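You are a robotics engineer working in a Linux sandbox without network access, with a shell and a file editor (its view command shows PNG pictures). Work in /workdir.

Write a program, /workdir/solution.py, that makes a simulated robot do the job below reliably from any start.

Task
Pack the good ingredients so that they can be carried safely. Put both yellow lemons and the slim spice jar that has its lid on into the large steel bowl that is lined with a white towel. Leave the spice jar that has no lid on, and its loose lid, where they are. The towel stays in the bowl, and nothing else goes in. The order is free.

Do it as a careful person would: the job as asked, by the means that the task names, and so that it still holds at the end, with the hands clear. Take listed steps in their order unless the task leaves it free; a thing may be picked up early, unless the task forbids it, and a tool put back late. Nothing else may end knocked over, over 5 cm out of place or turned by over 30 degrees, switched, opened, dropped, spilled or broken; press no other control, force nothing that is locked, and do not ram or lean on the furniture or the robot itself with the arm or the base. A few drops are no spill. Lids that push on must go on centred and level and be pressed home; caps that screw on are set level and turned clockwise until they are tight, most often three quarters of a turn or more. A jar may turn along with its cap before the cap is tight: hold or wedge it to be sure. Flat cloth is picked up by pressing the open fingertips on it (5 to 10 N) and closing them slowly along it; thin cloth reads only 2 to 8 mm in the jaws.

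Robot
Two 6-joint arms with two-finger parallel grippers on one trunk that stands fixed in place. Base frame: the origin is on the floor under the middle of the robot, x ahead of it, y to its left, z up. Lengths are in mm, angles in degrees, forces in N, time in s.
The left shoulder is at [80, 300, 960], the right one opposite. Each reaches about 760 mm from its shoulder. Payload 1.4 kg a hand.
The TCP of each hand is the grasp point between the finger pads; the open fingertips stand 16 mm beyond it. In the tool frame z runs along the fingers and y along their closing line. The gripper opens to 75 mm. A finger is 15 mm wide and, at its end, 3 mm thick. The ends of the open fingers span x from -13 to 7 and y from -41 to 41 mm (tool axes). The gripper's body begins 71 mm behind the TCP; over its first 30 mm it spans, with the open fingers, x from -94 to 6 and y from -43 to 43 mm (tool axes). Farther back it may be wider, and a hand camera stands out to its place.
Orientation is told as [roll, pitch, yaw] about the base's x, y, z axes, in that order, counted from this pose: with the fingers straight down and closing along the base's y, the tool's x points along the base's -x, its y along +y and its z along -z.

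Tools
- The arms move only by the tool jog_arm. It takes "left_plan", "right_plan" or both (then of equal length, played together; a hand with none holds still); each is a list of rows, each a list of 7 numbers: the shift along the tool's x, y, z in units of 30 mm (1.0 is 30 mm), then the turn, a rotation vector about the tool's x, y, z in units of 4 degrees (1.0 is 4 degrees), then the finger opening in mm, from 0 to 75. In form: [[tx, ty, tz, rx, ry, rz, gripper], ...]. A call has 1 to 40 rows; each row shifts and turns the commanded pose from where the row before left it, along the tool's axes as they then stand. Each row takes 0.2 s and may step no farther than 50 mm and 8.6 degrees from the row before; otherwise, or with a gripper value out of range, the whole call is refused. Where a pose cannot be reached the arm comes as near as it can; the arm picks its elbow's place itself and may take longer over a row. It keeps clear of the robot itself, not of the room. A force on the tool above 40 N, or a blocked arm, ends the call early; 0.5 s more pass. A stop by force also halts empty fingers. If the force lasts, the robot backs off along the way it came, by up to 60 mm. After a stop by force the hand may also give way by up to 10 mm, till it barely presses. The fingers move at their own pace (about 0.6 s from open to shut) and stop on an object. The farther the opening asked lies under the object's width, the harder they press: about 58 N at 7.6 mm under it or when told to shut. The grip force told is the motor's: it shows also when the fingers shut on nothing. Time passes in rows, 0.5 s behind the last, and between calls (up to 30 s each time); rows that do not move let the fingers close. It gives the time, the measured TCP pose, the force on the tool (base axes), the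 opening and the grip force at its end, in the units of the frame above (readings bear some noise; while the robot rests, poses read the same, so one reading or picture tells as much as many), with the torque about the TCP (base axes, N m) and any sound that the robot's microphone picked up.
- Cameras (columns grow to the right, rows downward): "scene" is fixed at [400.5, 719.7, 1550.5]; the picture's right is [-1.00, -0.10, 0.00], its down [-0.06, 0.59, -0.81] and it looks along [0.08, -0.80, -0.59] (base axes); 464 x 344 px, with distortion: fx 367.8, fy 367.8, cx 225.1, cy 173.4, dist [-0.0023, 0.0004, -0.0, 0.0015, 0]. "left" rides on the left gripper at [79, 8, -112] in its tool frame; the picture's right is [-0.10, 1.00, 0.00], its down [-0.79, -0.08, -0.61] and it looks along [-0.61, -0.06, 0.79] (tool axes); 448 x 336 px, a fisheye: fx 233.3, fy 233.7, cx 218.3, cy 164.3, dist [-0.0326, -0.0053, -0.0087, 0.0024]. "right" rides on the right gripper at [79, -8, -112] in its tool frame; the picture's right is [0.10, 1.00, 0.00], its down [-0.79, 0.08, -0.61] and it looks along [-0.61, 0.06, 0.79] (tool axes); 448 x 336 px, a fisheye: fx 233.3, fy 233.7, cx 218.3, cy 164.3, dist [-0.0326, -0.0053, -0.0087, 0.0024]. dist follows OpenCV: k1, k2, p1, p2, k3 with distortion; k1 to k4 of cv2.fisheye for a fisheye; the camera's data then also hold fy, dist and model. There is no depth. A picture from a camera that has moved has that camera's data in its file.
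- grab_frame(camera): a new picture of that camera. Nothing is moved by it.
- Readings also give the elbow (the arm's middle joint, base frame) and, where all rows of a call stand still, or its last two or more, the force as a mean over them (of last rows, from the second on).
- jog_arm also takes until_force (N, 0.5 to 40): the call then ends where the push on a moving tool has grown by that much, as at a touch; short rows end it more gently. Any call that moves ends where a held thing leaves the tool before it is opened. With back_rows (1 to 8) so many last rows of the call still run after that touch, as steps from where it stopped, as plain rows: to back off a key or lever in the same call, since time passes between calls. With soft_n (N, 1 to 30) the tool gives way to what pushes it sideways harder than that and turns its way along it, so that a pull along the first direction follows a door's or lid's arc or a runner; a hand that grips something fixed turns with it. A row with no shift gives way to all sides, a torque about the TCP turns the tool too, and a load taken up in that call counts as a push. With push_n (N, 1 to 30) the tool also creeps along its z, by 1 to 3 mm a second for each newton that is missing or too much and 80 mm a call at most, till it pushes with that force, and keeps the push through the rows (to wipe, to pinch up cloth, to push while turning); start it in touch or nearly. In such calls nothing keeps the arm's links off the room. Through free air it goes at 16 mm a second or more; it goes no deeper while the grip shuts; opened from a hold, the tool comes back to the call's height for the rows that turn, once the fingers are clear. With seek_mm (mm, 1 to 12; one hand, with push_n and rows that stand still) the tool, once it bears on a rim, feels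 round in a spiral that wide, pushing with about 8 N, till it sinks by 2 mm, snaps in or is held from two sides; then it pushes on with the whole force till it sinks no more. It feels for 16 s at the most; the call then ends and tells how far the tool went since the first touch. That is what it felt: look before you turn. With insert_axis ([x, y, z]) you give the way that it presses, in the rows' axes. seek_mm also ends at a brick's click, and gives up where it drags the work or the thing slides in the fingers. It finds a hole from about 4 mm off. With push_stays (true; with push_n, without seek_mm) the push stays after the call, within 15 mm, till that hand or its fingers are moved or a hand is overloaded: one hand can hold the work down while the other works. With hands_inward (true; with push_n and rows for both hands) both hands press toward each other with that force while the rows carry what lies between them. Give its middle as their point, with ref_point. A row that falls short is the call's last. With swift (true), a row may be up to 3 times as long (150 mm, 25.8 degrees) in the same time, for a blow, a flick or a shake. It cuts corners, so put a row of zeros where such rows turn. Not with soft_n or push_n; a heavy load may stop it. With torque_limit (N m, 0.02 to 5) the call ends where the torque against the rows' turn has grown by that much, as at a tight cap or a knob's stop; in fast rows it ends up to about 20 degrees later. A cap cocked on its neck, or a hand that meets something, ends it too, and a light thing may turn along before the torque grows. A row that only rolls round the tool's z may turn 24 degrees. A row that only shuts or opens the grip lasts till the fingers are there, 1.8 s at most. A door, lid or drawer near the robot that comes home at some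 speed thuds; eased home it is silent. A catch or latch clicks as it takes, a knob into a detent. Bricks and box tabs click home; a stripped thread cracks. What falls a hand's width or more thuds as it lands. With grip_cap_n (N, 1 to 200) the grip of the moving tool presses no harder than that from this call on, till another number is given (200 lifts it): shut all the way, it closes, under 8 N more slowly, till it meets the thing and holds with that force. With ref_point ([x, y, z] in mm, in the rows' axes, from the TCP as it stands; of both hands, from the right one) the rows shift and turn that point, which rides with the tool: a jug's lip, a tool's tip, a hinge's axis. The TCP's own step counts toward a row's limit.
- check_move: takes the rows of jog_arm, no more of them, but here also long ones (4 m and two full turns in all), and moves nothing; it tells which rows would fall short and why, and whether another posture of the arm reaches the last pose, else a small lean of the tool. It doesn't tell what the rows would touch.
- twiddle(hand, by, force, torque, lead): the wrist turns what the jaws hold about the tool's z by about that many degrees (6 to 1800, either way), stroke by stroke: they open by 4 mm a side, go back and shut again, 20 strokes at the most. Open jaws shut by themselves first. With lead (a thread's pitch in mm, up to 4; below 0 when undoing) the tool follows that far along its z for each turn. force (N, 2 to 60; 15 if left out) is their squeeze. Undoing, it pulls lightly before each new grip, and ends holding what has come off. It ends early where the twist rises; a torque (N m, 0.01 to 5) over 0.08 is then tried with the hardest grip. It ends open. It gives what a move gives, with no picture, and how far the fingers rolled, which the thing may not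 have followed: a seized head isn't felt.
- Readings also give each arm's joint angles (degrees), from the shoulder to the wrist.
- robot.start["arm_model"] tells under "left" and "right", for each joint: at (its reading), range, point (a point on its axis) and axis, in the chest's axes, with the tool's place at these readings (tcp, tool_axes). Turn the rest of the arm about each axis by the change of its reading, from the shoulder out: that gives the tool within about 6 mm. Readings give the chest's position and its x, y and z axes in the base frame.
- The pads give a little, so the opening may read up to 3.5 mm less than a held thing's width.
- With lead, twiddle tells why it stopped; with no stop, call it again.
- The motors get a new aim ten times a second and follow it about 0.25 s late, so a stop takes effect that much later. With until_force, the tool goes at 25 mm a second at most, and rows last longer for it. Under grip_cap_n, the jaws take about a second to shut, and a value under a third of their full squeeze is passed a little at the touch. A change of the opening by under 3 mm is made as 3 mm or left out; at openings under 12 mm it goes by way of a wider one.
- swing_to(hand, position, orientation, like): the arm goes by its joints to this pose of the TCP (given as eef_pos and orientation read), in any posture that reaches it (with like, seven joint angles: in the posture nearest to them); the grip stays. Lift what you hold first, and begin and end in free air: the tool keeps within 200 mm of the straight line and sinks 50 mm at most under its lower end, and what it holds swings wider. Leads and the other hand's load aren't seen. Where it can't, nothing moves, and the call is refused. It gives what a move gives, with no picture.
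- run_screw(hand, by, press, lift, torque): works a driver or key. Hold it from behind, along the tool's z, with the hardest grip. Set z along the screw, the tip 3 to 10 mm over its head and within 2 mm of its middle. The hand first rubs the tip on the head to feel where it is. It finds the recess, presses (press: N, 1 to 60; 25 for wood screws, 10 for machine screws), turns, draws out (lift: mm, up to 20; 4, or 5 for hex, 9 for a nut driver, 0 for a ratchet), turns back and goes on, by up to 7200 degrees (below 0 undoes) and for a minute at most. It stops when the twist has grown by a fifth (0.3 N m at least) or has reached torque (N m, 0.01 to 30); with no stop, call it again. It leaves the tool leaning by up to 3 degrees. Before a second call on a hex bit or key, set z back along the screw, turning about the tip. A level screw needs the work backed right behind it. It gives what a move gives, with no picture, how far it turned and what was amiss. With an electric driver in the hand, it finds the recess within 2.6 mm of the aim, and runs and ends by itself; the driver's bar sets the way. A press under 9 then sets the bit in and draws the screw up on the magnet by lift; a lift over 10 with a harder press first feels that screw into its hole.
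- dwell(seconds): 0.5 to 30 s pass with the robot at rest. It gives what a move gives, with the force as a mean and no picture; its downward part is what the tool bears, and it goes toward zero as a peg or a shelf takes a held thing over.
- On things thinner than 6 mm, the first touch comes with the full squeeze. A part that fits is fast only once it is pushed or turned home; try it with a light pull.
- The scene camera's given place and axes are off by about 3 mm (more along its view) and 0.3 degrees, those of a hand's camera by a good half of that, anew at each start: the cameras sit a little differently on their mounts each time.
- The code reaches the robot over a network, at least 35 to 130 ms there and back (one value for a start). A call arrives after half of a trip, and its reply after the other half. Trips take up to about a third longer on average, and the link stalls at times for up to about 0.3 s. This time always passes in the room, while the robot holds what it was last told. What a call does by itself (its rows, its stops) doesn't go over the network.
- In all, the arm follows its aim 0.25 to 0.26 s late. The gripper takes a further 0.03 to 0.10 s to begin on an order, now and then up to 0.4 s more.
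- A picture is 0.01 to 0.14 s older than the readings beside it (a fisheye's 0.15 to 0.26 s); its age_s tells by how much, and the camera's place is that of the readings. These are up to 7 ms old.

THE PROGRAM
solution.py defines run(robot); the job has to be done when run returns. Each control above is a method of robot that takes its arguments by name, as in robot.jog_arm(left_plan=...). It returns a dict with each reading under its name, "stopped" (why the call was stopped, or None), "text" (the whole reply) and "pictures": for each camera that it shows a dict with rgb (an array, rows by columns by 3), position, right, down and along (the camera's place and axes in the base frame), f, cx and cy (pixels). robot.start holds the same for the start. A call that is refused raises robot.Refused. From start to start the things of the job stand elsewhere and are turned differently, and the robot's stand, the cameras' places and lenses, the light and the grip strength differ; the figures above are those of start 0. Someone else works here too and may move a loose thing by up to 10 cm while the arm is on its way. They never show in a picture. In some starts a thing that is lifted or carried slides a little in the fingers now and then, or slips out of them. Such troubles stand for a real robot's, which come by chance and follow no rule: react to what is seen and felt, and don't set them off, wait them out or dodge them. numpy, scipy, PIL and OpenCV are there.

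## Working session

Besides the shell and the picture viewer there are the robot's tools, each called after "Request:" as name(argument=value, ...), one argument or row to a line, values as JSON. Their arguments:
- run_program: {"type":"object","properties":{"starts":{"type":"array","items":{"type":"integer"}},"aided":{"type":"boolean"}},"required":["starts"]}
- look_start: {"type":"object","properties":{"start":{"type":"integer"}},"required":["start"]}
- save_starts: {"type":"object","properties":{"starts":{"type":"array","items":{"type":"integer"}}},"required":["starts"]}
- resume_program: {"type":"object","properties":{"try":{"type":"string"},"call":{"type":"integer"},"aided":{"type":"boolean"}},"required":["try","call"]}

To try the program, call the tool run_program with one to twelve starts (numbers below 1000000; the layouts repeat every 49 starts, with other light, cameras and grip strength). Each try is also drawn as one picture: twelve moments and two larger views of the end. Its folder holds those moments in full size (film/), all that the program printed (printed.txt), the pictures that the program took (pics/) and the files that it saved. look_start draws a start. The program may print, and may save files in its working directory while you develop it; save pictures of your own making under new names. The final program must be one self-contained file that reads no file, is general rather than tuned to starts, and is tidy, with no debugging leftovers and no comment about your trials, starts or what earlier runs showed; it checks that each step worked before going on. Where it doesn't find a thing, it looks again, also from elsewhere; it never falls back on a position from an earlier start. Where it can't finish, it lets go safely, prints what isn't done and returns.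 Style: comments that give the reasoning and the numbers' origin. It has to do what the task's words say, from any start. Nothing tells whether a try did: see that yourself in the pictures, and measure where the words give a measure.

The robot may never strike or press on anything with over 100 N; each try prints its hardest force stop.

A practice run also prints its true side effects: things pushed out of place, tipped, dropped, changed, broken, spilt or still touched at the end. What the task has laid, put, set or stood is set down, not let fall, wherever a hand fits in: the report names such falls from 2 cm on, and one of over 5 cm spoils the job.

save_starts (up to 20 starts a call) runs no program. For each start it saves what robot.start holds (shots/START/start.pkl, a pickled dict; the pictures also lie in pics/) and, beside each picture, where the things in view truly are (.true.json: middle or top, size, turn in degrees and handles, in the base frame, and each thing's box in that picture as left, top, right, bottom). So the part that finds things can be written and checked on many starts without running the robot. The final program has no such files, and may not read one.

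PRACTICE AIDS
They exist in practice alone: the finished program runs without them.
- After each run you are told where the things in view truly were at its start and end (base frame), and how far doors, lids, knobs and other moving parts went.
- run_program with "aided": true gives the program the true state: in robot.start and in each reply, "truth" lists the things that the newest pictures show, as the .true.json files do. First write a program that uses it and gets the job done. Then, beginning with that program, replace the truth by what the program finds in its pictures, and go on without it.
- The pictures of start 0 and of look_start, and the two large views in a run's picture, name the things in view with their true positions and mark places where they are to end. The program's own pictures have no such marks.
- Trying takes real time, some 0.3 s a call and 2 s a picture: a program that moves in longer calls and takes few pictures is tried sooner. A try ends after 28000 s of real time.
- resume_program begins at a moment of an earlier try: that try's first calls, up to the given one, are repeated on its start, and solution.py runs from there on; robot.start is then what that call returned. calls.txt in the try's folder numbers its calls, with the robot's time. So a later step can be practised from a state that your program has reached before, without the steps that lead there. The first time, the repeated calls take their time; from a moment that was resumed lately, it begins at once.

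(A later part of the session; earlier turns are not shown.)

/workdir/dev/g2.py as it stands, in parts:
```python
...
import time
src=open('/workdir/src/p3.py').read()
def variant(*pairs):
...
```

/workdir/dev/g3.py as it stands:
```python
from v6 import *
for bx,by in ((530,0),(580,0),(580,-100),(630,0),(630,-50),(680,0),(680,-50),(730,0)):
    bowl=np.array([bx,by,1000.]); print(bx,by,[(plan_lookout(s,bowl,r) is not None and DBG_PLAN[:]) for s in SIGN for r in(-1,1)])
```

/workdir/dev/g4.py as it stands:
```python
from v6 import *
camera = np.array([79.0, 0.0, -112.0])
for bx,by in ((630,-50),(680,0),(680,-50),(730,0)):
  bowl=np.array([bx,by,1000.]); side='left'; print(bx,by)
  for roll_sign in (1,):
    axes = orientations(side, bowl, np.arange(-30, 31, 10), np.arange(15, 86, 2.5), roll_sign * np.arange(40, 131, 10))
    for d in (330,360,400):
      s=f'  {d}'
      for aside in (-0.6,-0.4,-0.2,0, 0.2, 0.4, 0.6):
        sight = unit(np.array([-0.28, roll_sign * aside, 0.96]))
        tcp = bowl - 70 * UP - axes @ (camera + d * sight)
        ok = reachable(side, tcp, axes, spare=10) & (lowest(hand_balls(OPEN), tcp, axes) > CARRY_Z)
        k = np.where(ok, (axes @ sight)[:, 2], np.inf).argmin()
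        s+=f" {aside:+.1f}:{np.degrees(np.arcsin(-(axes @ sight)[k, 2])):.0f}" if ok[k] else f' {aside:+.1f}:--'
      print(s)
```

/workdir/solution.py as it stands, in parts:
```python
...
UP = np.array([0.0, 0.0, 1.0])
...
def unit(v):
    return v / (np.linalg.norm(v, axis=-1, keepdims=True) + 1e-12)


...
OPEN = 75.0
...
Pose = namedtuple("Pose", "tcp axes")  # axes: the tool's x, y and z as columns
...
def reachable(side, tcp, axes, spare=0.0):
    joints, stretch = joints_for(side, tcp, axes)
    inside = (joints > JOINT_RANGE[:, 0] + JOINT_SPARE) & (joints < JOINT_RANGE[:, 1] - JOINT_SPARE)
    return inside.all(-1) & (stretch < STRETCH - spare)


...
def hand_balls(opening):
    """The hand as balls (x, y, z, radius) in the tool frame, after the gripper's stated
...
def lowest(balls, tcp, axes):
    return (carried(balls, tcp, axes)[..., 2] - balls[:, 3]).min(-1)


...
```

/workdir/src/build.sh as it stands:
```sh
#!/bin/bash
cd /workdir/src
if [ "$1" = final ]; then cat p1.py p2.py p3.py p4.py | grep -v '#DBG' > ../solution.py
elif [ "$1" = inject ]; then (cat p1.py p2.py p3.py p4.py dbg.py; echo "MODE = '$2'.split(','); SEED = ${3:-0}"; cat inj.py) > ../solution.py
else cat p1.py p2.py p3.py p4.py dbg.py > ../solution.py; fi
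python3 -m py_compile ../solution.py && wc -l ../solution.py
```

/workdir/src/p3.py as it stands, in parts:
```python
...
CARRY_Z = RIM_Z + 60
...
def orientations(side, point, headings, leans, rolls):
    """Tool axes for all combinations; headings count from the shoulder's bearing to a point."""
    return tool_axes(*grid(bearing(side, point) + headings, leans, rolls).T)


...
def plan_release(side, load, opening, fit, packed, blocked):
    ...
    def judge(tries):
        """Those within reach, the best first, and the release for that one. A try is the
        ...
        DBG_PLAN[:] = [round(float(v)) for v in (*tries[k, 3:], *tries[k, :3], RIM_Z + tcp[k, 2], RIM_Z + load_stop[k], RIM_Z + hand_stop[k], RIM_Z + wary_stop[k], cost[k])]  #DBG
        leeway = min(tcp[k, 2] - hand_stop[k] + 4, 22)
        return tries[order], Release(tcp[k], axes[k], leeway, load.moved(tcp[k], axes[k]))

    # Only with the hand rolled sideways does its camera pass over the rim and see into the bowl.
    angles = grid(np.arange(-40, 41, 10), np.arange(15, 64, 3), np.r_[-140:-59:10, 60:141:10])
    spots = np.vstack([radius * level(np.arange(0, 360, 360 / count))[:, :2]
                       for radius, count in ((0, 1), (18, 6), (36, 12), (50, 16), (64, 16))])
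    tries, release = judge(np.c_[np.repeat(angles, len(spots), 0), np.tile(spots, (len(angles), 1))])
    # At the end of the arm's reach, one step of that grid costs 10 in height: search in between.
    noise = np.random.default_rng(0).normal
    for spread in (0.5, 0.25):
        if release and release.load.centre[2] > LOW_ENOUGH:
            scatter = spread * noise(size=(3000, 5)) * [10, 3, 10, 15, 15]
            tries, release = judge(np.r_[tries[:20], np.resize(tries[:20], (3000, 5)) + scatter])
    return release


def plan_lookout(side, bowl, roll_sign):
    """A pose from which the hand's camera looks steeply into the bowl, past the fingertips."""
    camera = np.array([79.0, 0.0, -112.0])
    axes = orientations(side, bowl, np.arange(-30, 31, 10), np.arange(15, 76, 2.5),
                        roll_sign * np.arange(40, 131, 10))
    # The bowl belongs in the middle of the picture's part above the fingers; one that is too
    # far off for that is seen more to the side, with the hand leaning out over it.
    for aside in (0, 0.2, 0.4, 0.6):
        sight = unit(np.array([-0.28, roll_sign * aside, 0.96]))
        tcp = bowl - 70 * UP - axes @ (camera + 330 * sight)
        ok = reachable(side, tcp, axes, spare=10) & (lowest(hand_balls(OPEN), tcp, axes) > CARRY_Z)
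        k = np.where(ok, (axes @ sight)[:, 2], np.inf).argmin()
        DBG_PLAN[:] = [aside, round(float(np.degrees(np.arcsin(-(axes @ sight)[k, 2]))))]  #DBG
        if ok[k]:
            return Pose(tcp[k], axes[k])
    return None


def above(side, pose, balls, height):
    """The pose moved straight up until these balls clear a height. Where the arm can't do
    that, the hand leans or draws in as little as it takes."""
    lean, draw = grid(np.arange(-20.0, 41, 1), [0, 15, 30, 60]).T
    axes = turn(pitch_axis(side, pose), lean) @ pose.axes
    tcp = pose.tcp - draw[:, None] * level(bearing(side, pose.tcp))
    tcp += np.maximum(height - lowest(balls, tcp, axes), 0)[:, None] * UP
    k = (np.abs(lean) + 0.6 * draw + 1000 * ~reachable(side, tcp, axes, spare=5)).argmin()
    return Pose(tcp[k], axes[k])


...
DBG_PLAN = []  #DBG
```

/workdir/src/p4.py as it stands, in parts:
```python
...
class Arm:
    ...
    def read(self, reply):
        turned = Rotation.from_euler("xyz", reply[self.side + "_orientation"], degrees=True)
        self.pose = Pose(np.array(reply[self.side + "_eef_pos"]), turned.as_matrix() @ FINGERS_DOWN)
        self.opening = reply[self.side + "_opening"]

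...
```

```bash
cd /workdir; cat src/p2.py
```

```text
# ---------------------------------------------------------------- seeing

# Colours are log ratios, taken against the counter's wood in the same camera. That cancels
# the light and the camera's cast. Steel, towel and label all come out at GREY.
GREY = np.array([-0.19, -0.37])  # (red / green, green / blue)
RING = level(np.arange(0.0, 360.0, 4.0))
SPOKES = level(np.arange(0.0, 360.0, 7.5))[:, :2]
SPOKE_WEIGHT = 0.2  # neighbouring spokes share their errors, so five count as one


def at_pixels(image, pixels):
    """The image's values at these (column, row) places; NaN outside the picture."""
    return ndimage.map_coordinates(image, [pixels[..., 1], pixels[..., 0]], order=1, cval=np.nan)


class View:
    """A picture with its camera. `wood` is that camera's colour of the counter."""

    def __init__(self, picture, on_hand, wood=None):
        self.lens = {"model": "pinhole", "fy": picture["f"], "dist": np.zeros(5), **picture}
        self.on_hand = on_hand
        self.position = np.array(picture["position"], float)
        self.axes = np.array([picture["right"], picture["down"], picture["along"]], float)
        # The stated errors of a camera's place, and what they do to a height seen with it.
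        self.angle_sd, self.place_sd, self.height_sd = (3.5, 10, 18) if on_hand else (0.3, 2, 4)
        # The blur and the 12 grey levels keep the grain of dark parts out of the ratios.
        self.log = np.log(cv2.GaussianBlur(picture["rgb"].astype(np.float32), (0, 0), 0.7) + 12)
        # Where the room shows: a fisheye's corners are black.
        row, column = np.indices(self.log.shape[:2])
        off_middle = np.hypot(column - picture["cx"], row - picture["cy"]) / picture["f"]
        self.clear = np.float32(off_middle < 0.95)
        colour = np.dstack([self.log[..., :2] - self.log[..., 1:], self.log[..., 1]])
        self.wood = self.counter_colour(colour) if wood is None else wood
        red, warm, bright = np.moveaxis(colour - self.wood, -1, 0)
        # Each limit lies between the wood's grain and the thing's colour in shadow.
        self.yellow = (warm > 0.3) & (red > -0.25) & (red < 0.1 + 0.08 * warm)
        self.warm = cv2.blur(warm, (5, 5))
        self.green = (red < -0.48) & (warm > -0.3)
        woodness = np.clip(1 - (red * GREY[0] + warm * GREY[1]) / (GREY @ GREY), 0, 1)
        # Under half the wood's brightness is a finger or the hob: neither pale nor wood.
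        self.pale = np.where(bright > -0.7, np.clip(2 - 2.5 * woodness, 0, 1), 0.5)
        self.woodness = np.where(ndimage.binary_dilation(self.yellow, iterations=2), 0, woodness)
        # Label and herbs are some 0.22 less red than the wood, the jar's lid 0.65 and more.
        self.body_green, self.lid_green = np.clip(-red / 0.22, 0, 1), np.clip(-2 * red - 0.3, 0, 1)

    def hide(self, balls, pose):
        """Marks what a convex part in the tool frame covers: it has edges, but not the rim's."""
        points = carried(balls, *pose)[:, None] + (balls[:, 3:, None] + 2) * SPOKES @ self.axes[:2]
        corners = cv2.convexHull(self.project(points).reshape(-1, 2).astype(np.int32))
        cv2.fillConvexPoly(self.clear, corners, 0)

    def counter_colour(self, colour):
        """Wood is the warm majority of what lies where the counter is."""
        points = grid(np.arange(450.0, 760, 10), np.arange(-450.0, 451, 10), [COUNTER_Z])
        seen = np.stack([self.sample(colour[..., k], points) for k in range(3)], -1)
        seen = seen[np.isfinite(seen).all(1)]
        warmth = seen[:, 0] + seen[:, 1]
        return np.median(seen[warmth > np.percentile(warmth, 80) - 0.25], 0)

    def project(self, points):
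        c, k = self.lens, self.lens["dist"]
        x, y, z = np.moveaxis((points - self.position) @ self.axes.T, -1, 0)
        if c["model"] == "fisheye":
            r = np.hypot(x, y) + 1e-9
            t = np.minimum(np.arctan2(r, z), 1.45)  # beyond the picture the series turns back
            t2 = t * t
            scale = t * (1 + t2 * (k[0] + t2 * (k[1] + t2 * (k[2] + t2 * k[3])))) / r
            a, b = x * scale, y * scale
        else:
            x, y = x / np.maximum(z, 1), y / np.maximum(z, 1)
            r2 = np.minimum(x * x + y * y, 3.0)
            scale = 1 + r2 * (k[0] + r2 * (k[1] + r2 * k[4]))
            a = x * scale + 2 * k[2] * x * y + k[3] * (r2 + 2 * x * x)
            b = y * scale + 2 * k[3] * x * y + k[2] * (r2 + 2 * y * y)
        return np.stack([c["f"] * a + c["cx"], c["fy"] * b + c["cy"]], -1)

    def rays(self, pixels):
        c = self.lens
        matrix = np.array([[c["f"], 0, c["cx"]], [0, c["fy"], c["cy"]], [0, 0, 1]])
        undistort = cv2.fisheye.undistortPoints if c["model"] == "fisheye" else cv2.undistortPoints
        flat = undistort(np.float64(pixels).reshape(-1, 1, 2), matrix, np.float64(c["dist"]))
        return unit(np.insert(flat[:, 0], 2, 1, axis=1)) @ self.axes

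    def sample(self, image, points):
        return at_pixels(image, self.project(points))

    def pixel_size(self, points):
        return np.linalg.norm(points - self.position, axis=-1) / self.lens["f"]

    def corrected(self, tilt, rise, pivot):
        """The same picture from a camera tilted about the pivot and raised."""
        other = copy.copy(self)
        other.axes = self.axes @ tilt.T
        other.position = pivot + tilt @ (self.position - pivot) + rise * UP
        return other

    def doubt(self, centre):
        distance = np.linalg.norm(centre - self.position)
        return self.place_sd + distance * np.radians(self.angle_sd) + 2 * distance / self.lens["f"]


# The bowl. Its inside is grey, its outside mirrors the wood, and its rim is a bead 5 wide
# that mirrors the room: of any colour, but with an edge on each side.

RimFit = namedtuple("RimFit", "bowl tilt rise view merit", defaults=(None, 0.0))
BEAD = 2.6
STRIP = np.arange(-70.0, 70.1, 0.5)  # places on a line across the rim


def locate_bowl(view, middle, span):
    """Roughly, the place where a ring of the rim's size has grey inside and wood outside."""
    steps = np.arange(-span, span + 1.0, 10)
    places = middle + grid(steps, steps, [0])
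    places = places[across(places, middle) <= span]

    def ring(radius):
        return view.sample(view.woodness, places[:, None] + radius * RING[::3])

    step = np.maximum(ring(RIM_RADIUS + 10) - ring(RIM_RADIUS - 10), 0)
    return places[np.nan_to_num(step - 0.3 * ring(70)).mean(1).argmax()]


def rim_evidence(view, points, normals):
    """How much each place on lines across the rim looks like the bead's middle: over 1 on the
    rim, about 0 elsewhere, NaN where the line is hidden."""
    pixels = view.project(points[:, None] + STRIP[:, None] * normals[:, None])
    strips = np.dstack([at_pixels(image, pixels)
                        for image in (*np.moveaxis(view.log, -1, 0), view.woodness, view.clear)])
    band = max(1.2, 1.2 * np.median(view.pixel_size(points)))

    def step(place, width):
        inner, outer = (np.roll(strips, -round(2 * (place + s * width)), 1) for s in (-1, 1))
        return outer - inner

    def edge(place):
        return np.minimum(np.linalg.norm(step(place, band)[..., :3], axis=2) / 0.5, 1)

    # Edges at the bead and wood beyond it speak for the rim, further edges beside it for clutter.
    evidence = (edge(BEAD) + 0.4 * edge(-BEAD) + np.maximum(step(BEAD, 2.5 * band)[..., 3], 0)
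                - 0.6 * edge(-BEAD - 4 * band) - 0.5 * edge(BEAD + 4 * band))
    clear = ndimage.minimum_filter1d(np.nan_to_num(strips[..., 4]), 17) > 0.9
    return np.where(clear, evidence, np.nan)


def fit_rim(view, pivot, guess, sighted=False):
    """The bowl, if it is within about 30 of the guess. A level circle of known size and height
    also tells how the camera is tilted about the pivot and how much higher it is than read.
    A guess that was `sighted` in this very picture is as wrong as the camera, and moves with it."""
    sd = np.array([10, 10, view.angle_sd, view.angle_sd, view.place_sd])
    random = np.random.default_rng(0)
    x, spread = np.zeros(5), np.diag((1.3 * sd)**2)
    shifts = np.vstack([np.radians(np.cross([X, Y], guess - pivot)), UP])
    line = guess - view.position
    follow = np.eye(5)[:2]  # from x to the bowl's shift
    follow[:, 2:] = sighted * (shifts - shifts[:, 2:] * line / line[2]).T[:2]

    def state(x):
        tilt = Rotation.from_rotvec([x[2], x[3], 0], degrees=True).as_matrix()
        return guess + [*(follow @ x), 0], tilt, x[4], view.corrected(tilt, x[4], pivot)

    # Scatter tries, keep the best, scatter like those; the evidence is blurred less each time.
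    for blurs in ((5, 4, 3), (2.5, 2, 1.5), (1, 1, 0.7, 0.7)):
        origin, (bowl, _, _, seen_from) = x, state(x)
        points = bowl + (RIM_RADIUS - BEAD) * RING
        normals = unit(np.cross(points - seen_from.position, np.cross(UP, RING)))
        evidence = rim_evidence(seen_from, points, normals)
        levers = np.radians(np.cross(normals, points - pivot))
        effect = normals[:, :2] @ follow  # of x on each line
        effect[:, 2:] += np.c_[levers[:, :2], -normals[:, 2]]
        for blur in blurs:
            table = ndimage.gaussian_filter1d(np.nan_to_num(evidence, nan=0.45), 2 * blur)
            tries = random.multivariate_normal(x, spread, 3000)
            columns = np.round(2 * ((tries - origin) @ effect.T - STRIP[0])).clip(0, len(STRIP) - 1)
            picks = np.arange(len(RING)), columns.astype(int)
            strain = ((tries / sd)**2).sum(1)
            merit = table[picks].sum(1) - 1.3 * strain / max(1, blur / 2)
            best = np.argsort(-merit)[:60]
            x, spread = tries[best].mean(0), 2 * np.cov(tries[best].T)
    found = evidence[picks][best[0]]
    support = (found > 0.55).sum() / (np.isfinite(found).sum() + 5)
    DBG_Y[:] = [strain[best[0]], support]  #DBG
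    # A true rim shows along most of its visible length, with the camera near its reading.
    return RimFit(*state(x), merit[best[0]]) if support > 0.6 and strain[best[0]] < 16 else None


def find_rim(view, pivot, guess):
    """The rim where it is expected or, if that fits better, where the bowl has been moved to."""
    fits = [fit_rim(view, pivot, guess)]
    elsewhere = locate_bowl(view, guess, 120)
    if fits[0] is None or across(elsewhere, guess) > 30:
        fits.append(fit_rim(view, pivot, elsewhere, sighted=True))
    return max(filter(None, fits), key=lambda fit: fit.merit, default=None)


def meets_bowl(view, point, bowl):
    """Whether the bowl lies on the sight line to a point, which is then in it or mirrored."""
    line = view.position + np.linspace(0, 1, 80)[:, None] * (point - view.position) - bowl
    inside = np.linalg.norm(line / [WALL_RADIUS, WALL_RADIUS, WALL_DEPTH], axis=1) < 0.9
    return bool((inside & (line[:, 2] < 0)).any())


# Lemons and the loose lid are fitted as ellipsoids of known size. Their outline may
# be cut by a finger or run into another patch of their colour, so strays count little.

Patch = namedtuple("Patch", "sight half_angle outline")


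def patches(view, mask, least):
    """The round parts of a mask, each around the largest disc that fits into it. The outline
    is a sight line for each of SPOKES, NaN where that finds no edge."""
    mask = ndimage.binary_fill_holes(ndimage.binary_closing(mask, iterations=2))
    depth = ndimage.distance_transform_edt(mask)
    peaks = np.argwhere((depth == ndimage.maximum_filter(depth, 5)) & (depth >= least))
    taken = []
    for row, column in sorted(peaks, key=lambda peak: -depth[tuple(peak)]):
        radius = depth[row, column]
        if any(np.hypot(row - r, column - c) < 1.2 * size for r, c, size in taken):
            continue
        taken.append((row, column, radius))
        reaches = np.arange(radius - 1.5, 2 * radius + 2, 0.25)
        pixels = [column, row] + reaches[:, None] * SPOKES[:, None]
        inside = at_pixels(mask.astype(float), pixels)
        edge = np.arange(len(SPOKES)), (~(inside > 0.75)).argmax(1)
        outline = view.rays(pixels[edge])
        outline[~(inside[edge] <= 0.75)] = np.nan
        yield Patch(view.rays([column, row])[0], radius / view.lens["f"], outline)


def fit_ellipsoid(view, patch, axes, half_length, radius, z, z_sd):
    """Middle and misfit, for each of these axes, of an ellipsoid at a height near z that has
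    the patch's outline. The misfit is about 5 for a clean outline, and 1 more for each 4 %
    of it that is astray."""
    seen = np.isfinite(patch.outline[:, 0])
    squeeze = np.eye(3) + (radius / half_length - 1) * axes[:, :, None] * axes[:, None]  # to a ball
    rays = unit(patch.outline[seen] @ squeeze)
    way = np.tile(patch.sight * min(radius, 1.3 * half_length) / patch.half_angle, (len(axes), 1))
    for leniency in np.r_[4, 4, 2, 2, np.ones(6)]:
        middle = way[:, None] @ squeeze
        aside = middle - (rays * middle).sum(2, keepdims=True) * rays
        sd = leniency * np.minimum(0.5 + 0.6 * view.pixel_size(view.position + way), 2.5)[:, None]
        miss = (np.linalg.norm(aside, axis=2) - radius) / sd
        off_height = (view.position[2] + way[:, 2] - z) / z_sd
        slope = unit(aside) @ squeeze / sd[..., None]
        weighted = slope * (SPOKE_WEIGHT / (1 + miss**2))[..., None]
        normal = weighted.transpose(0, 2, 1) @ slope + np.diag([1e-6, 1e-6, 1 / z_sd**2])
        pull = (weighted * miss[..., None]).sum(1) + off_height[:, None] * UP / z_sd
        way = way - np.linalg.solve(normal, pull[..., None])[..., 0]
    misfit = np.minimum(np.log1p(miss**2), 2.8).sum(1) + 2.8 * (~seen).sum()
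    filled = patch.half_angle * np.linalg.norm(way, axis=1) / min(radius, half_length)
    too_small = np.maximum(0.85 - filled, 0) / 0.07  # a speck has a clean outline too
    return view.position + way, SPOKE_WEIGHT * misfit + off_height**2 + too_small**2


def find_yellow(view, ground, ground_sd):
    """Lemons and loose lids, told apart by size and shape, on a ground of about this height."""
    found = []
    for patch in patches(view, view.yellow, 2):
        centres, misfit = fit_ellipsoid(view, patch, level(HEADINGS), LEMON_HALF, LEMON_RADIUS,
                                        ground + LEMON_RADIUS, ground_sd)
        (lid,), (lid_misfit,) = fit_ellipsoid(view, patch, UP[None], LID_HALF + 3, LID_RADIUS + 1,
                                              ground + LID_HALF, ground_sd)
        k = misfit.argmin()
        DBG_Y.append((centres[k], HEADINGS[k], misfit[k], lid, lid_misfit))  #DBG
        # Peel is 0.6 and more warmer than the wood, olive cloth 0.4; glare pales single spots.
        core = view.position + 100 * (patch.sight + 0.5 * patch.half_angle * SPOKES @ view.axes[:2])
        if misfit[k] < min(lid_misfit, 17) and np.nanmedian(view.sample(view.warm, core)) > 0.5:
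            found.append(Thing("lemon", centres[k], level(HEADINGS[k]),
                               view.doubt(centres[k]) + 2 * misfit[k], misfit))
        elif lid_misfit < 12:
            found.append(Thing("loose lid", lid, UP, view.doubt(lid) + 2 * lid_misfit))
    return found


def lemon_in_hand(view, lemon):
    """A held lemon as the camera sees it now; it may have slid."""
    for patch in patches(view, view.yellow, 25):
        (centre,), (misfit,) = fit_ellipsoid(view, patch, lemon.axis[None], LEMON_HALF,
                                             LEMON_RADIUS, lemon.centre[2], 30)
        if misfit < 17 and np.linalg.norm(centre - lemon.centre) < 30:
            return Thing("lemon", centre, lemon.axis)
    return lemon


# The closed jar is known by its green lid. Glare and shadow eat into that lid, so its
# place comes from the outline of the whole jar against the wood.

def green_blobs(view, least):
    """Sight line and solid angle of each green blob of so many pixels, the largest first."""
    labels, count = ndimage.label(view.green)
    blobs = [np.argwhere(labels == label)[:, ::-1] for label in range(1, count + 1)]
    return [(view.rays(pixels.mean(0))[0], len(pixels) / view.lens["f"]**2)
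            for pixels in sorted(blobs, key=len, reverse=True)[:6] if len(pixels) >= least]


def outline_table(start, end, radius, free=(), seams=()):
    """Points on a cylinder's outline: along the axis, sideways, bulge of a free end, bulge toward
    the camera; then the outward normal: sideways, along the axis. -1 names the start, 1 the end."""
    arc, ends = level(np.arange(-48.0, 49, 16))[:, :2], {-1: start, 1: end}
    return np.array(
        [(t, s * radius, 0, 0, s, 0) for t in np.arange(start + 4, end, 7.0) for s in (-1, 1)]
        + [(ends[k], radius * s, k * radius * c, 0, 0.4 * s, k) for k in free for c, s in arc]
        + [(ends[k], radius * s, 0, radius * c, 0, k) for k in seams for c, s in arc])


BODY_OUTLINE = outline_table(-JAR_HALF + 1, 18, JAR_RADIUS, free=[-1])
LID_OUTLINE = outline_table(LID_PLACE - LID_HALF, LID_PLACE + LID_HALF, LID_RADIUS, [1], [-1])
LABEL_OUTLINE = outline_table(LABEL_PLACE - LABEL_HALF, LABEL_PLACE + LABEL_HALF, 20, seams=[-1, 1])


def outline_step(view, image, table, centres, axes, band):
    """By how much the image is higher just inside each outline point than just outside."""
    sight = unit(centres - view.position)
    side = unit(np.cross(axes, sight))
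    upward, near = np.cross(sight, side), np.cross(axes, side)
    bulge = near * np.sign((near * upward).sum(1, keepdims=True))
    points = centres[:, None] + table[:, :4] @ np.stack([axes, side, bulge, near], 1)
    normals = table[:, 4:] @ np.stack([side, upward], 1)
    normals *= np.maximum(band, 1.6 * view.pixel_size(centres))[:, None, None]
    steps = [view.sample(image, points - k * normals) - view.sample(image, points + k * normals)
             for k in (0.5, 1.6)]
    return np.nan_to_num(np.mean(steps, 0))


def fit_jar(view, lids, axes):
    """The standing or lying jar that best explains the picture, and its score (0 to 1). The
    search begins with each of these places of the lid, combined with each of these axes."""
    upright = axes[0, 2] > 0.7
    height = COUNTER_Z + (JAR_HALF if upright else JAR_RADIUS)

    def score(lids, axes, band):
        centres = lids - LID_PLACE * axes
        slant = np.linalg.norm(axes[:, :2], axis=1) if upright else axes[:, 2]
        return (0.5 * outline_step(view, view.body_green, BODY_OUTLINE, centres, axes, band).mean(1)
                + 0.5 * outline_step(view, view.lid_green, LID_OUTLINE, centres, axes, band).mean(1)
                - 0.02 * ((centres[:, 2] - height) / view.height_sd)**2
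                - 0.01 * (np.degrees(slant) / (view.angle_sd + 0.5))**2)

    lids, axes = np.repeat(lids, len(axes), 0), np.tile(axes, (len(lids), 1))
    # Refine: scatter round the best few, ever closer, and judge by an ever narrower band.
    noise = np.random.default_rng(0).normal
    scores = score(lids, axes, 8.0)
    for spread in (6.0, 4.5, 3.0, 2.0, 1.4, 1.0):
        parents = np.resize(np.argsort(-scores)[:8], 240)
        lids, axes = lids[parents], axes[parents]
        lids = lids + spread * (noise(size=(240, 3))
                                + 2 * noise(size=(240, 1)) * unit(lids - view.position))
        wobble = np.radians(0.6 * spread) * noise(size=(240, 3))
        axes = unit(axes + wobble * (1 if upright else [2, 2, 1]))
        scores = score(lids, axes, 1.5 + spread)
    k = scores.argmax()
    centre = lids[k] - LID_PLACE * axes[k]
    axis = UP if upright else unit(axes[k] * [1, 1, 0])
    return Thing("jar", centre, axis, view.doubt(centre) + 60 * (1 - scores[k])), scores[k]


def jars_at_green(view):
    """For each green blob, the standing and the lying jar whose lid it might be."""
    way = 70 * 1.01 ** np.arange(330)
    for sight, size in green_blobs(view, 10):
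        # The lid is on the blob's sight line. It shows up to 1400 mm2: blur adds, glare takes away.
        area = size * way**2
        lids = view.position + way[(area > 150) & (area < 2600), None] * sight
        for height, axes in ((JAR_HALF + LID_PLACE, UP[None]), (JAR_RADIUS, RING[::3])):
            fitting = lids[np.abs(lids[:, 2] - COUNTER_Z - height) < 2.5 * view.height_sd]
            if len(fitting):
                yield fit_jar(view, fitting[::1 + len(fitting) // 25], axes)


def follow_jar(view, jar):
    """A lying jar near where it was, by its body: pointing away, it hides its own lid."""
    steps = np.arange(-30.0, 31, 7.5)
    lids = jar.centre + LID_PLACE * jar.axis + grid(steps, steps, [-10, 0, 10])
    now, score = fit_jar(view, lids, turn(UP, np.array([-8.0, 0, 8])) @ jar.axis)
    DBG_FITS[:] = [(now, score)]  #DBG
    return [now] if score > 0.3 else []  # the body's outline alone scores up to 0.5


def find_closed_jar(views, bowl):
    """In one picture a standing jar looks much like one that lies pointing away. Only the
    true pose comes out alike from several sides, so the views vote; standing wins a tie."""
    fits = [[(jar, score + 0.05 * jar.axis[2]) for jar, score in jars_at_green(view)
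             if score > 0.24 and on_counter(view, jar, bowl)] for view in views]

    def alike(a, b):
        return across(a.centre, b.centre) < a.doubt + b.doubt and a.axis @ b.axis > 0.85

    def votes(jar):
        return sum(max([score for other, score in own if alike(jar, other)], default=0)
                   for own in fits)

    jars = [jar for own in fits for jar, _ in own]
    if not jars:
        return []
    winner = max(jars, key=votes)
    return [min((jar for jar in jars if alike(jar, winner)), key=lambda jar: jar.doubt)]


def find_open_jars(view):
    """Standing jars with no green on top. Spice and glass look like wood, so the label tells."""
    steps = np.arange(-6.0, 7, 2)
    heights = COUNTER_Z + JAR_HALF + LABEL_PLACE + np.linspace(-2.5, 2.5, 11) * view.height_sd
    found = []
    for patch in patches(view, view.pale > 0.5, 3):
        ways = (heights - view.position[2]) / min(patch.sight[2], -0.05)
        sizes = ways * patch.half_angle / JAR_RADIUS  # print and a slanting view make it less
        tries = grid(ways[(sizes > 0.4) & (sizes < 1.3)], steps, steps)
        if not len(tries):
            continue
        centres = (view.position + tries @ [patch.sight, *view.axes[:2]]
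                   + JAR_RADIUS * unit(patch.sight * [1, 1, 0]) - LABEL_PLACE * UP)
        axes = np.broadcast_to(UP, centres.shape)
        scores = (outline_step(view, view.pale, LABEL_OUTLINE, centres, axes, 1.5).mean(1)
                  - 0.02 * ((centres[:, 2] - COUNTER_Z - JAR_HALF) / view.height_sd)**2)
        centre, score = centres[scores.argmax()], scores.max()
        closed = view.sample(view.lid_green, centre[None] + LID_PLACE * UP)[0] > 0.5
        DBG_J.append((centre, score, closed))  #DBG
        if score > 0.45 and not closed:  # a whole label scores about 0.7, other pale things 0.3
            found.append(Thing("open jar", centre, UP, view.doubt(centre) + 60 * (1 - score)))
    return found


def jar_in_hand(view, jar, hand):
    """A held jar as the camera sees it now: it may have slid along its axis, as far as its lid,
    or swung about the pads. Anything can be behind it, so any edge along its body counts."""
    gripped = (hand.tcp - jar.centre) @ jar.axis
    slide, deeper, swing = grid(np.arange(-21.0, JAR_HALF + 12 - gripped, 3), [-6, -3, 0, 3, 6],
                                np.arange(-35, 36, 5)).T
    turns = turn(hand.axes[:, 1], swing)
    centres = (jar.centre - hand.tcp - slide[:, None] * jar.axis
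               + deeper[:, None] * np.cross(hand.axes[:, 1], jar.axis))
    centres, axes = hand.tcp + (turns @ centres[..., None])[..., 0], turns @ jar.axis
    steps = [outline_step(view, channel, BODY_OUTLINE, centres, axes, 1.5)
             for channel in np.moveaxis(view.log, -1, 0)]
    edges = np.minimum(np.linalg.norm(steps, axis=0) / 0.6, 1)
    foot = BODY_OUTLINE[:, 5] != 0
    score = (edges[:, ~foot].mean(1) + 0.4 * edges[:, foot].mean(1)
             + 1.5 * outline_step(view, view.lid_green, LID_OUTLINE, centres, axes, 3).mean(1)
             - 0.002 * np.abs(slide) - 0.005 * np.abs(swing) - 0.01 * np.abs(deeper))
    k = score.argmax()
    DBG_FITS[:] = [(slide[k], deeper[k], swing[k], score[k])]  #DBG
    return Thing("jar", centres[k], axes[k])


def on_counter(view, thing, bowl):
    """Whether a sighting is of something on the counter: not in the bowl, not mirrored in it."""
    telling = thing.centre + (thing.kind == "jar") * LID_PLACE * thing.axis
    return ((thing.centre[:2] > WORK_AREA[0]).all() and (thing.centre[:2] < WORK_AREA[1]).all()
            and view.doubt(telling) < 56  # 650 away, a hand's camera no longer tells things apart
            and across(telling, bowl) > 95 and not meets_bowl(view, telling, bowl))


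def find_on_counter(views, bowl):
    """All things on the counter, each by its surest sighting."""
    things = find_closed_jar(views, bowl)
    sightings = [thing for view in views
                 for thing in find_yellow(view, COUNTER_Z, view.height_sd) + find_open_jars(view)
                 if on_counter(view, thing, bowl)]
    for new in sorted(sightings, key=lambda thing: thing.doubt):
        same = [old for old in things if BALLS[old.kind] is BALLS[new.kind]
                and across(old.centre, new.centre) < max(45, old.doubt + new.doubt)]
        if not same:
            things.append(new)
        elif new.kind == "lemon":
            same[0].add_heading(new.heading_misfit)
    return things


def find_in_bowl(view, bowl):
    """Lemons in the bowl and places of a green lid there, both taken from the rim's middle."""
    def sighted_at(ray, z):
        return view.position + ray * (z - view.position[2]) / min(ray[2], -0.05) - bowl

    lemons = []
    for seen in sorted(find_yellow(view, COUNTER_Z + 32, 18), key=lambda thing: thing.doubt):
        # Size tells the height but poorly; on towel and wall a lemon's middle is 55 up or more.
        centre = sighted_at(unit(seen.centre - view.position), max(seen.centre[2], COUNTER_Z + 55))
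        # A lemon's mirror image seems to lie in the wall, or in the lemon itself.
        room = np.array([WALL_RADIUS, WALL_RADIUS, WALL_DEPTH]) - 0.6 * LEMON_RADIUS
        apart = all(np.linalg.norm(centre - other.centre) > 1.6 * LEMON_RADIUS for other in lemons)
        if seen.kind == "lemon" and np.linalg.norm(centre / room) < 1 and apart:
            lemons.append(Thing("lemon", centre, seen.axis))
    lids = [sighted_at(ray, COUNTER_Z + 46) for ray, _ in green_blobs(view, 20)]
    return lemons, [lid for lid in lids if np.hypot(*lid[:2]) < 115]


DBG_FITS = []; DBG_Y = []; DBG_J = []  #DBG
```

```bash
cd /workdir; sed -n 112,200p src/p4.py; python3 - <<'E'
import re
s=open('src/p3.py').read()
old=s[s.index('def plan_lookout'):s.index('def above')]
new='''def plan_lookout(side, bowl, roll_sign):
    """A pose from which the hand's camera looks steeply into the bowl, past the fingertips."""
    camera = np.array([79.0, 0.0, -112.0])
    sight = unit(np.array([-0.28, 0.0, 0.96]))  # the middle of the picture's part above the fingers
    axes = orientations(side, bowl, np.arange(-30, 31, 10), np.arange(15, 76, 2.5),
                        roll_sign * np.arange(40, 131, 10))
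    for distance in (330, 360, 400):  # a bowl at the end of the reach is seen from farther back
        tcp = bowl - 70 * UP - axes @ (camera + distance * sight)
        ok = reachable(side, tcp, axes, spare=10) & (lowest(hand_balls(OPEN), tcp, axes) > CARRY_Z)
        k = np.where(ok, (axes @ sight)[:, 2], np.inf).argmin()
        DBG_PLAN[:] = [distance, round(float(np.degrees(np.arcsin(-(axes @ sight)[k, 2]))))]  #DBG
        if ok[k]:
            return Pose(tcp[k], axes[k])
    return None


'''
s=s.replace(old,new)
s=s.replace('''    tries, release = judge(np.c_[np.repeat(angles, len(spots), 0), np.tile(spots, (len(angles), 1))])
''','''    tries = np.c_[np.repeat(angles, len(spots), 0), np.tile(spots, (len(angles), 1))]
    tries, release = judge(tries)
''')
open('src/p3.py','w').write(s)
E
src/build.sh; cd dev; python3 g3.py; python3 g4.py; grep -v '#DBG' ../solution.py | awk 'length>100'
```

```text
            self.move([goal])
            lag.append(lag[-1] + self.pose.tcp[2] - goal.tcp[2])
            if lag[-1] - np.median(lag[-11:]) > (12 if self.pose.tcp[2] > expected + 6 else 6.5):
                break
        note("lower", self.side, self.pose.tcp, expected, lowest_z, np.array(lag))  #DBG


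# ---------------------------------------------------------------- the job

GRIP_FORCE = {"lemon": 35.0, "jar": 50.0}  # many times their weight, and leaves no mark
CLEAR_SLIDE = {"lemon": 10, "jar": 20}  # less than this may be the camera's error
# Stand-offs at which the camera aims anew. Nearer than 50 the hand shades the jar's lid.
LOOKS = {"lemon": (STAND_OFF, 50, 22), "jar": (STAND_OFF, 50)}
# Where a hand looks over the counter from: x, y outward, z, heading outward, lean. The first
# is also where it waits, out of the other's way; the rest see behind fingers and bowl.
VIEWPOINTS = [(330, 320, 1125, -5, 30), (450, 250, 1150, -10, 36), (400, 400, 1130, 25, 30),
              (330, 260, 1085, -15, 21)]
TRIES = 4  # at one place; more would only knock on whatever is in the way there
ROUNDS = 14  # three things, with room for further tries and for searching


def viewpoint(side, number):
    x, y, z, heading, lean = VIEWPOINTS[number]
    return Pose(np.array([x, SIGN[side] * y, z], float), tool_axes(SIGN[side] * heading, lean, 0))


class Job:
    def __init__(self, robot):
        self.robot = robot
        self.arms = {side: Arm(robot, side) for side in SIGN}
        self.wood = {}  # each camera's colour of the counter, from its first wide view
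        self.bowl = None
        self.things = []  # on the counter
        self.packed = []  # let go of or seen in the bowl, taken from the rim's middle
        # How many of each kind were seen in the bowl: at the last look, and at any look.
        self.seen, self.confirmed = Counter(), Counter()
        self.failures = []  # grasp poses that came to nothing
        self.searches = 0  # viewpoints tried since something was last found

    def look(self, camera):
        # A fisheye's picture is a quarter second old, and the arm has only just come to rest.
        time.sleep(0.2)
        picture = self.robot.grab_frame(camera=camera)["pictures"][camera]
        view = View(picture, camera != "scene", self.wood.get(camera))
        self.wood[camera] = view.wood
        for side, arm in self.arms.items():
            if camera in (side, "scene"):
                hand = hand_balls(arm.opening)
                view.hide(hand[hand[:, 2] > -95] if camera == side else hand, arm.pose)
                if arm.load is not None:
                    view.hide(arm.load.balls(), arm.pose)
        return view

    def find_bowl(self, views):
        """Notes where the bowl stands and tells whether that is news. The fixed camera is the
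        truest, so it comes first; but no look from afar is as true as one from over the bowl."""
        for view in views:
            guess = locate_bowl(view, np.array([SHARED_X, 0, RIM_Z]), SHARED_SPAN)
            fit = fit_rim(view, view.position, guess, sighted=view.on_hand)
            note("bowl", fit and fit.bowl, DBG_Y[:2])  #DBG
            if fit:
                news = self.bowl is None or across(fit.bowl, self.bowl) > 2 * view.doubt(fit.bowl)
                self.bowl = fit.bowl if news else self.bowl
                return news
        if self.bowl is None:
            raise Setback("the bowl is not in sight")
        return False

    def go_home(self):
        for side, arm in self.arms.items():
            if np.linalg.norm(arm.pose.tcp - viewpoint(side, 0).tcp) > 20:
                arm.rise()
                arm.grip = OPEN
                arm.travel(viewpoint(side, 0), 15)

    def survey(self, number):
        """Finds the bowl and what is on the counter, with the hands at this viewpoint."""
        views = [self.look("scene")]
        for side, arm in self.arms.items():
            if number:
                arm.travel(viewpoint(side, number), 15)
            views.append(self.look(side))
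        self.go_home()
        self.find_bowl(views)
        self.things = find_on_counter(views, self.bowl)
        note("survey", number, *[(t.kind, t.centre, t.axis, round(t.doubt)) for t in self.things])  #DBG

    def failures_at(self, thing):
        return [pose for pose in self.failures if across(pose.tcp, thing.centre) < 40]
1423 ../solution.py
530 0 [[330, 69], [330, 69], [330, 69], [330, 69]]
580 0 [[330, 65], [330, 65], [330, 65], [330, 65]]
580 -100 [[330, 58], [330, 58], [330, 69], [330, 69]]
630 0 [[330, 61], [330, 61], [330, 61], [330, 61]]
630 -50 [[330, 58], [330, 58], [330, 63], [330, 63]]
680 0 [[360, 56], [360, 56], [360, 56], [360, 56]]
680 -50 [[360, 54], [360, 54], [330, 58], [330, 58]]
730 0 [[360, 51], [360, 51], [360, 51], [360, 51]]
630 -50
  330 -0.6:67 -0.4:67 -0.2:64 +0.0:58 +0.2:-- +0.4:-- +0.6:--
  360 -0.6:67 -0.4:64 -0.2:64 +0.0:58 +0.2:54 +0.4:-- +0.6:--
  400 -0.6:64 -0.4:62 -0.2:61 +0.0:56 +0.2:54 +0.4:49 +0.6:--
680 0
  330 -0.6:64 -0.4:64 -0.2:61 +0.0:-- +0.2:-- +0.4:-- +0.6:--
  360 -0.6:64 -0.4:62 -0.2:61 +0.0:56 +0.2:54 +0.4:-- +0.6:--
  400 -0.6:62 -0.4:62 -0.2:59 +0.0:56 +0.2:52 +0.4:49 +0.6:--
680 -50
  330 -0.6:62 -0.4:62 -0.2:57 +0.0:-- +0.2:-- +0.4:-- +0.6:--
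  360 -0.6:62 -0.4:62 -0.2:55 +0.0:54 +0.2:-- +0.4:-- +0.6:--
  400 -0.6:62 -0.4:59 -0.2:59 +0.0:54 +0.2:52 +0.4:47 +0.6:--
730 0
  330 -0.6:59 -0.4:58 -0.2:53 +0.0:-- +0.2:-- +0.4:-- +0.6:--
  360 -0.6:59 -0.4:58 -0.2:55 +0.0:51 +0.2:-- +0.4:-- +0.6:--
  400 -0.6:59 -0.4:56 -0.2:53 +0.0:51 +0.2:50 +0.4:45 +0.6:--
                _LOG.append(dict(n=s.n, tag=tag or f.f_code.co_name, cam=cam, pic=r['pictures'][cam], truth=r.get('truth'), read={k: v for k, v in s.last.items() if k not in ('pictures', 'truth', 'text', 'arm_model')}))
                if r.get('truth'): note('  T', cam, tag or '', *[f"{t['name'][:4]}{[round(v) for v in t['centre']]}".replace(' ', '') for t in r['truth'] if 'centre' in t])
                if r.get('stopped'): note('STOP', r['stopped'], '|', r['text'][-300:].replace('\n', ' / '))
                elif any(w in r['text'] for w in ('sound', 'thud', 'short', 'reach')): note('TEXT', [l for l in r['text'].split('\n') if any(w in l for w in ('sound', 'thud', 'short', 'reach'))])
        open('notes.txt', 'w').write('\n'.join(_NOTES) + '\n'); pickle.dump(_LOG, open('log.pkl', 'wb'))
```

Request:
run_program(
  starts=[46,1271,95,144],
  aided=true,
)

```text
start 46: the program ran to its end; ended at 243 s after 192 calls; force stops 0; side effects: lemon was let fall 3 cm into its place; picture: runs/027_start46/film.png
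truly, at the start (base frame, mm): oregano jar middle [548.0, 274.0, 925.0], turned -92.0 degrees; lemon middle [752.0, 199.0, 903.0]; lemon middle [705.0, -299.0, 903.0]; lid middle [548.0, 274.0, 969.0], turned -92.0 degrees; lid middle [800.0, -280.0, 884.0], turned -90.0 degrees; white dish towel middle [676.0, -1.0, 919.0], its own corners [[632.0, 42.0, 892.0], [647.0, -53.0, 890.0], [738.0, -30.0, 919.0], [725.0, 78.0, 956.0]], 20% lying open; steel mixing bowl middle [680.0, 0.0, 937.0], turned -90.0 degrees; cumin jar middle [820.0, -200.0, 925.0], turned -90.0 degrees
truly, at the end (base frame, mm): oregano jar middle [701.0, -29.0, 922.0], turned 24.0 degrees; steel bowl top [679.0, -1.0, 879.0], turned -88.0 degrees; lemon middle [735.0, 32.0, 931.0]; lemon middle [673.0, 62.0, 929.0]
Not done. Not seen in the bowl: 1 lemon.
calls 192 clock 243 pics 51

start 1271: the program ran to its end; ended at 189 s after 157 calls; force stops 0; side effects: none; picture: runs/027_start1271/film.png
truly, at the start (base frame, mm): oregano jar middle [548.0, 274.0, 925.0], turned -92.0 degrees; lemon middle [752.0, 199.0, 903.0]; lemon middle [705.0, -299.0, 903.0]; lid middle [548.0, 274.0, 969.0], turned -92.0 degrees; white dish towel middle [676.0, -1.0, 919.0], its own corners [[632.0, 42.0, 892.0], [647.0, -53.0, 890.0], [738.0, -30.0, 919.0], [725.0, 78.0, 956.0]], 20% lying open; steel mixing bowl middle [680.0, 0.0, 937.0], turned -90.0 degrees; cumin jar middle [820.0, -200.0, 925.0], turned -90.0 degrees
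truly, at the end (base frame, mm): oregano jar middle [707.0, 7.0, 921.0], turned 116.0 degrees; lemon middle [679.0, -58.0, 930.0]; lemon middle [689.0, 60.0, 926.0]
truly, parts that move: induction plate minus key slides from 0 (shut) to 2 (open) mm: -0 at the start, -0 to -0 on the way, -0 at the end; induction plate plus key slides from 0 (shut) to 2 (open) mm: -0 at the start, -0 to -0 on the way, -0 at the end
Done: both lemons and the closed jar were seen in the bowl.
calls 157 clock 188 pics 39

start 95: the program ran to its end; ended at 194 s after 162 calls; force stops 0; side effects: none; picture: runs/027_start95/film.png
truly, at the start (base frame, mm): oregano jar middle [548.0, 274.0, 925.0], turned -92.0 degrees; lemon middle [752.0, 199.0, 903.0]; lemon middle [705.0, -299.0, 903.0]; lid middle [548.0, 274.0, 969.0], turned -92.0 degrees; white dish towel middle [676.0, -1.0, 919.0], its own corners [[632.0, 42.0, 892.0], [647.0, -53.0, 890.0], [738.0, -30.0, 919.0], [725.0, 78.0, 956.0]], 20% lying open; steel mixing bowl middle [680.0, 0.0, 937.0], turned -90.0 degrees; cumin jar middle [820.0, -200.0, 925.0], turned -90.0 degrees
truly, at the end (base frame, mm): oregano jar middle [701.0, -35.0, 923.0], turned 20.0 degrees; lemon middle [651.0, -63.0, 928.0]; lemon middle [679.0, 56.0, 928.0]
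Done: both lemons and the closed jar were seen in the bowl.
calls 162 clock 193 pics 38

start 144: the program ran to its end; ended at 191 s after 160 calls; force stops 0; side effects: none; picture: runs/027_start144/film.png
truly, at the start (base frame, mm): oregano jar middle [548.0, 274.0, 925.0], turned -92.0 degrees; lemon middle [752.0, 199.0, 903.0]; lemon middle [705.0, -299.0, 903.0]; lid middle [548.0, 274.0, 969.0], turned -92.0 degrees; lid middle [800.0, -280.0, 884.0], turned -90.0 degrees; white dish towel middle [676.0, -1.0, 919.0], its own corners [[632.0, 42.0, 892.0], [647.0, -53.0, 890.0], [738.0, -30.0, 919.0], [725.0, 78.0, 956.0]], 20% lying open; steel mixing bowl middle [680.0, 0.0, 937.0], turned -90.0 degrees; cumin jar middle [820.0, -200.0, 925.0], turned -90.0 degrees
truly, at the end (base frame, mm): oregano jar middle [707.0, -23.0, 922.0], turned 20.0 degrees; lemon middle [659.0, -55.0, 925.0]; lemon middle [684.0, 66.0, 932.0]
Done: both lemons and the closed jar were seen in the bowl.
calls 160 clock 190 pics 38
```

```bash
cd /workdir; python3 dev/st.py '027_*'; grep -E 'release|lower|short|down|open |inspect|aim|survey' runs/027_start46/notes.txt | cut -c1-260
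```

```text
027_start46    683.2 -1.8    oL 956-33 lR 960-28 lL 980-49       plans 3 short 0 aims 6 None 0 sights 8 reach? 0
027_start95    681.3 -0.2    oL 954-29 lR 961-30 lL 970-42       plans 3 short 0 aims 6 None 0 sights 8 reach? 0
027_start144   684.2 -3.6    oL 958-35 lR 959-26 lL 963-38       plans 3 short 0 aims 6 None 0 sights 8 reach? 0
027_start1271  678. 0.2      oL 952-29 lR 959-32 lL 956-26       plans 3 short 0 aims 6 None 0 sights 9 reach? 0
lemon height [960. 973. 980.] drop [31. 44. 49.]
jar height [955. 957. 958.] drop [31. 34. 35.]
   8.7 #7 survey 0 (jar [550.9 274.9 924.5] [0. 0. 1.] 43) (lemon [753.3 200.  904. ] [0. 1. 0.] 27) (lemon [ 704.1 -302.3  904.3] [-0.6  0.8  0. ] 28) (loose lid [ 803.4 -284.3  884.3] [0. 0. 1.] 32) (open jar [ 826.1 -201.6  924.2] [0. 0. 1.] 34)
  24.1 #17 release (1 -46 0 58 -95 961 961 958 970 -33)
  32.7 #23 aim ([ 677.5   -0.9 1000. ] [3.  0.3 0. ] -22.4) (7.2 0.80)
  34.8 #26 aim ([ 674.4    1.6 1000. ] [3.  1.6 0. ] -22.7) (1.57 0.51)
  49.3 #44 lower left [682.6 -52.8 979.4] 983.5 976.8 [ 0.   2.7 -0.7  2.  -2.2  2.   0.6  1.3 -0.6  2.2 -2.3  2.4  2.9  4.7 -0.7  3.4  6.7  9.6]
  49.3 #45   T left down oreg[691,-56,956] lemo[752,199,903] lemo[705,-299,903] lid[681,-15,969] stee[679,-1,937] whit[676,-2,914] cumi[820,-200,925] lid[800,-280,884] big[1060,15,935] biga[1060,9,898] whit[1045,131,982] smal[1000,-328,927]
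  50.5 #47   T left open oreg[705,-26,923] lemo[752,199,903] lemo[705,-299,903] stee[679,-1,937] whit[673,3,907] lid[689,15,917] cumi[820,-200,925] lid[800,-280,884] big[1060,15,935] biga[1060,9,898] whit[1045,131,982] smal[1000,-328,927]
  56.4 #51 inspect [ 672.1    0.3 1000. ] 0 1 (jar [ 12.5 -30.1 916. ] [-0.1  1.   0. ])
  62.1 #55 survey 0 (lemon [753.3 200.  904. ] [-0.1  1.   0. ] 26) (lemon [ 705.4 -302.1  904.5] [-0.5  0.9  0. ] 33) (open jar [ 825.9 -203.6  924.2] [0. 0. 1.] 35) (loose lid [ 803.3 -283.9  884.4] [0. 0. 1.] 36)
  69.6 #59 sight right (lemon [ 699.2 -297.5  904.6] [-0.7  0.7  0. ] 40) (loose lid [ 779.  -278.4  886.9] [0. 0. 1.] 46) (open jar [ 821.3 -201.6  920. ] [0. 0. 1.] 62)
  82.8 #69 release (-1 53 2 56 98 953 953 952 964 -40)
  89.1 #73 aim ([ 679.8   -0.7 1000. ] [ 0.4 -0.5  0. ] 5.4) (0.62 0.78)
  91.1 #76 aim ([ 680.9   -0.2 1000. ] [ 0.7 -0.6  0. ] 4.3) (0.28 0.83)
 106.8 #96 lower right [684.9  60.1 954.7] 949.1 943.8 [ 0.  -3.2  1.6 -3.8  0.7 -0.2 -2.8 -0.5  1.7 -3.8  1.3  0.9 -1.   0.8  0.4  4.4 -2.   5.6  9.5 13.3]
 106.8 #97   T right down oreg[705,-24,922] lemo[752,199,903] lemo[676,50,960] lid[690,16,911] stee[679,-1,937] whit[673,4,905] cumi[820,-200,925] lid[800,-280,884] whit[1045,131,982] big[1060,15,935] biga[1060,9,898]
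 108.0 #99   T right open oreg[703,-26,922] lemo[752,199,903] lemo[690,68,937] lid[687,15,913] stee[679,-1,937] whit[672,3,902] cumi[820,-200,925] lid[800,-280,884] whit[1045,131,982] big[1060,15,935] biga[1060,9,898]
 114.0 #103 inspect [ 680.9   -5.8 1000. ] 1 1 (lemon [  0.3  71.5 930. ] [-0.6  0.8  0. ]) (jar [  8.2 -27.9 916. ] [-0.1  1.   0. ])
 119.8 #107 survey 0 (lemon [752.9 200.3 904. ] [-0.1  1.   0. ] 26) (loose lid [ 802.8 -284.4  884.3] [0. 0. 1.] 27) (open jar [ 825.9 -203.6  924.2] [0. 0. 1.] 34)
 141.5 #124 release (35 -49 1 61 -112 982 982 982 985 -31)
 150.7 #127 aim ([ 677.7   -8.1 1000. ] [0.4 1.8 0. ] -18.8) (4.5 0.83)
 153.5 #131 aim ([ 676.2  -10.5 1000. ] [-0.7  2.8  0. ] -17.9) (1.66 0.62)
 166.9 #148 lower left [ 696.9  -65.3 1008.2] 999.5 995.5 [ 0.   3.3  1.4 -2.1  1.   0.9 -2.  -1.7  3.1  1.  -1.1 -1.9  1.9  3.7  5.8 10.5 17. ]
 166.9 #149   T left down oreg[702,-26,922] lemo[712,-62,980] lemo[677,66,932] stee[679,-1,937] lid[685,14,916] whit[670,2,904] cumi[820,-200,925] lid[800,-280,884] big[1060,15,935] biga[1060,9,898] whit[1045,131,982] smal[1000,-328,927]
 168.1 #151   T left open oreg[702,-28,922] lemo[739,32,933] lemo[675,63,930] stee[679,-1,937] lid[684,11,914] whit[669,0,902] cumi[820,-200,925] lid[800,-280,884] big[1060,15,935] biga[1060,9,898] whit[1045,131,982] smal[1000,-328,927]
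 174.2 #155 inspect [ 670.9   -2.8 1000. ] 0 1 (lemon [  0.3  71.5 930. ] [-0.6  0.8  0. ]) (lemon [ 35.3 -49.3 930. ] [-0.9 -0.5  0.2]) (jar [  3.3 -33.9 916. ] [-0.1  1.   0. ])
 179.9 #159 survey 0 (loose lid [ 803.2 -284.3  884.3] [0. 0. 1.] 29) (open jar [ 825.9 -203.6  924.2] [0. 0. 1.] 34)
 186.5 #161 inspect [ 679.5   -2.7 1000. ] 0 1 (lemon [  0.3  71.5 930. ] [-0.6  0.8  0. ]) (lemon [ 35.3 -49.3 930. ] [-0.9 -0.5  0.2]) (jar [  5.1 -31.  916. ] [-0.1  1.   0. ])
 200.1 #169 survey 1 (loose lid [ 803.2 -284.2  884.3] [0. 0. 1.] 29) (open jar [ 825.9 -203.5  924.2] [0. 0. 1.] 34)
 205.9 #171 inspect [ 671.3   -3.3 1000. ] 0 1 (lemon [  0.3  71.5 930. ] [-0.6  0.8  0. ]) (lemon [ 35.3 -49.3 930. ] [-0.9 -0.5  0.2]) (jar [  3.8 -34.5 916. ] [-0.1  1.   0. ])
 218.0 #179 survey 2 (loose lid [ 803.2 -284.3  884.3] [0. 0. 1.] 29) (open jar [ 825.9 -203.6  924.2] [0. 0. 1.] 34)
 223.1 #181 inspect [ 679.2   -3.9 1000. ] 1 1 (lemon [ 37.6  25.  959.6] [0.7 0.7 0. ]) (lemon [ 35.3 -49.3 930. ] [-0.9 -0.5  0.2]) (jar [  4.4 -32.7 916. ] [-0.1  1.   0. ])
 233.4 #189 survey 3 (loose lid [ 803.2 -284.3  884.3] [0. 0. 1.] 29) (open jar [ 826.1 -201.6  924.2] [0. 0. 1.] 34)
 238.4 #191 inspect [ 676.4  -11.8 1000. ] 1 1 (lemon [ -4.8  65.  930. ] [-1.   0.2  0. ]) (lemon [ 35.3 -49.3 930. ] [-0.9 -0.5  0.2]) (jar [  2.  -31.9 916. ] [-0.1  1.   0. ])
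```

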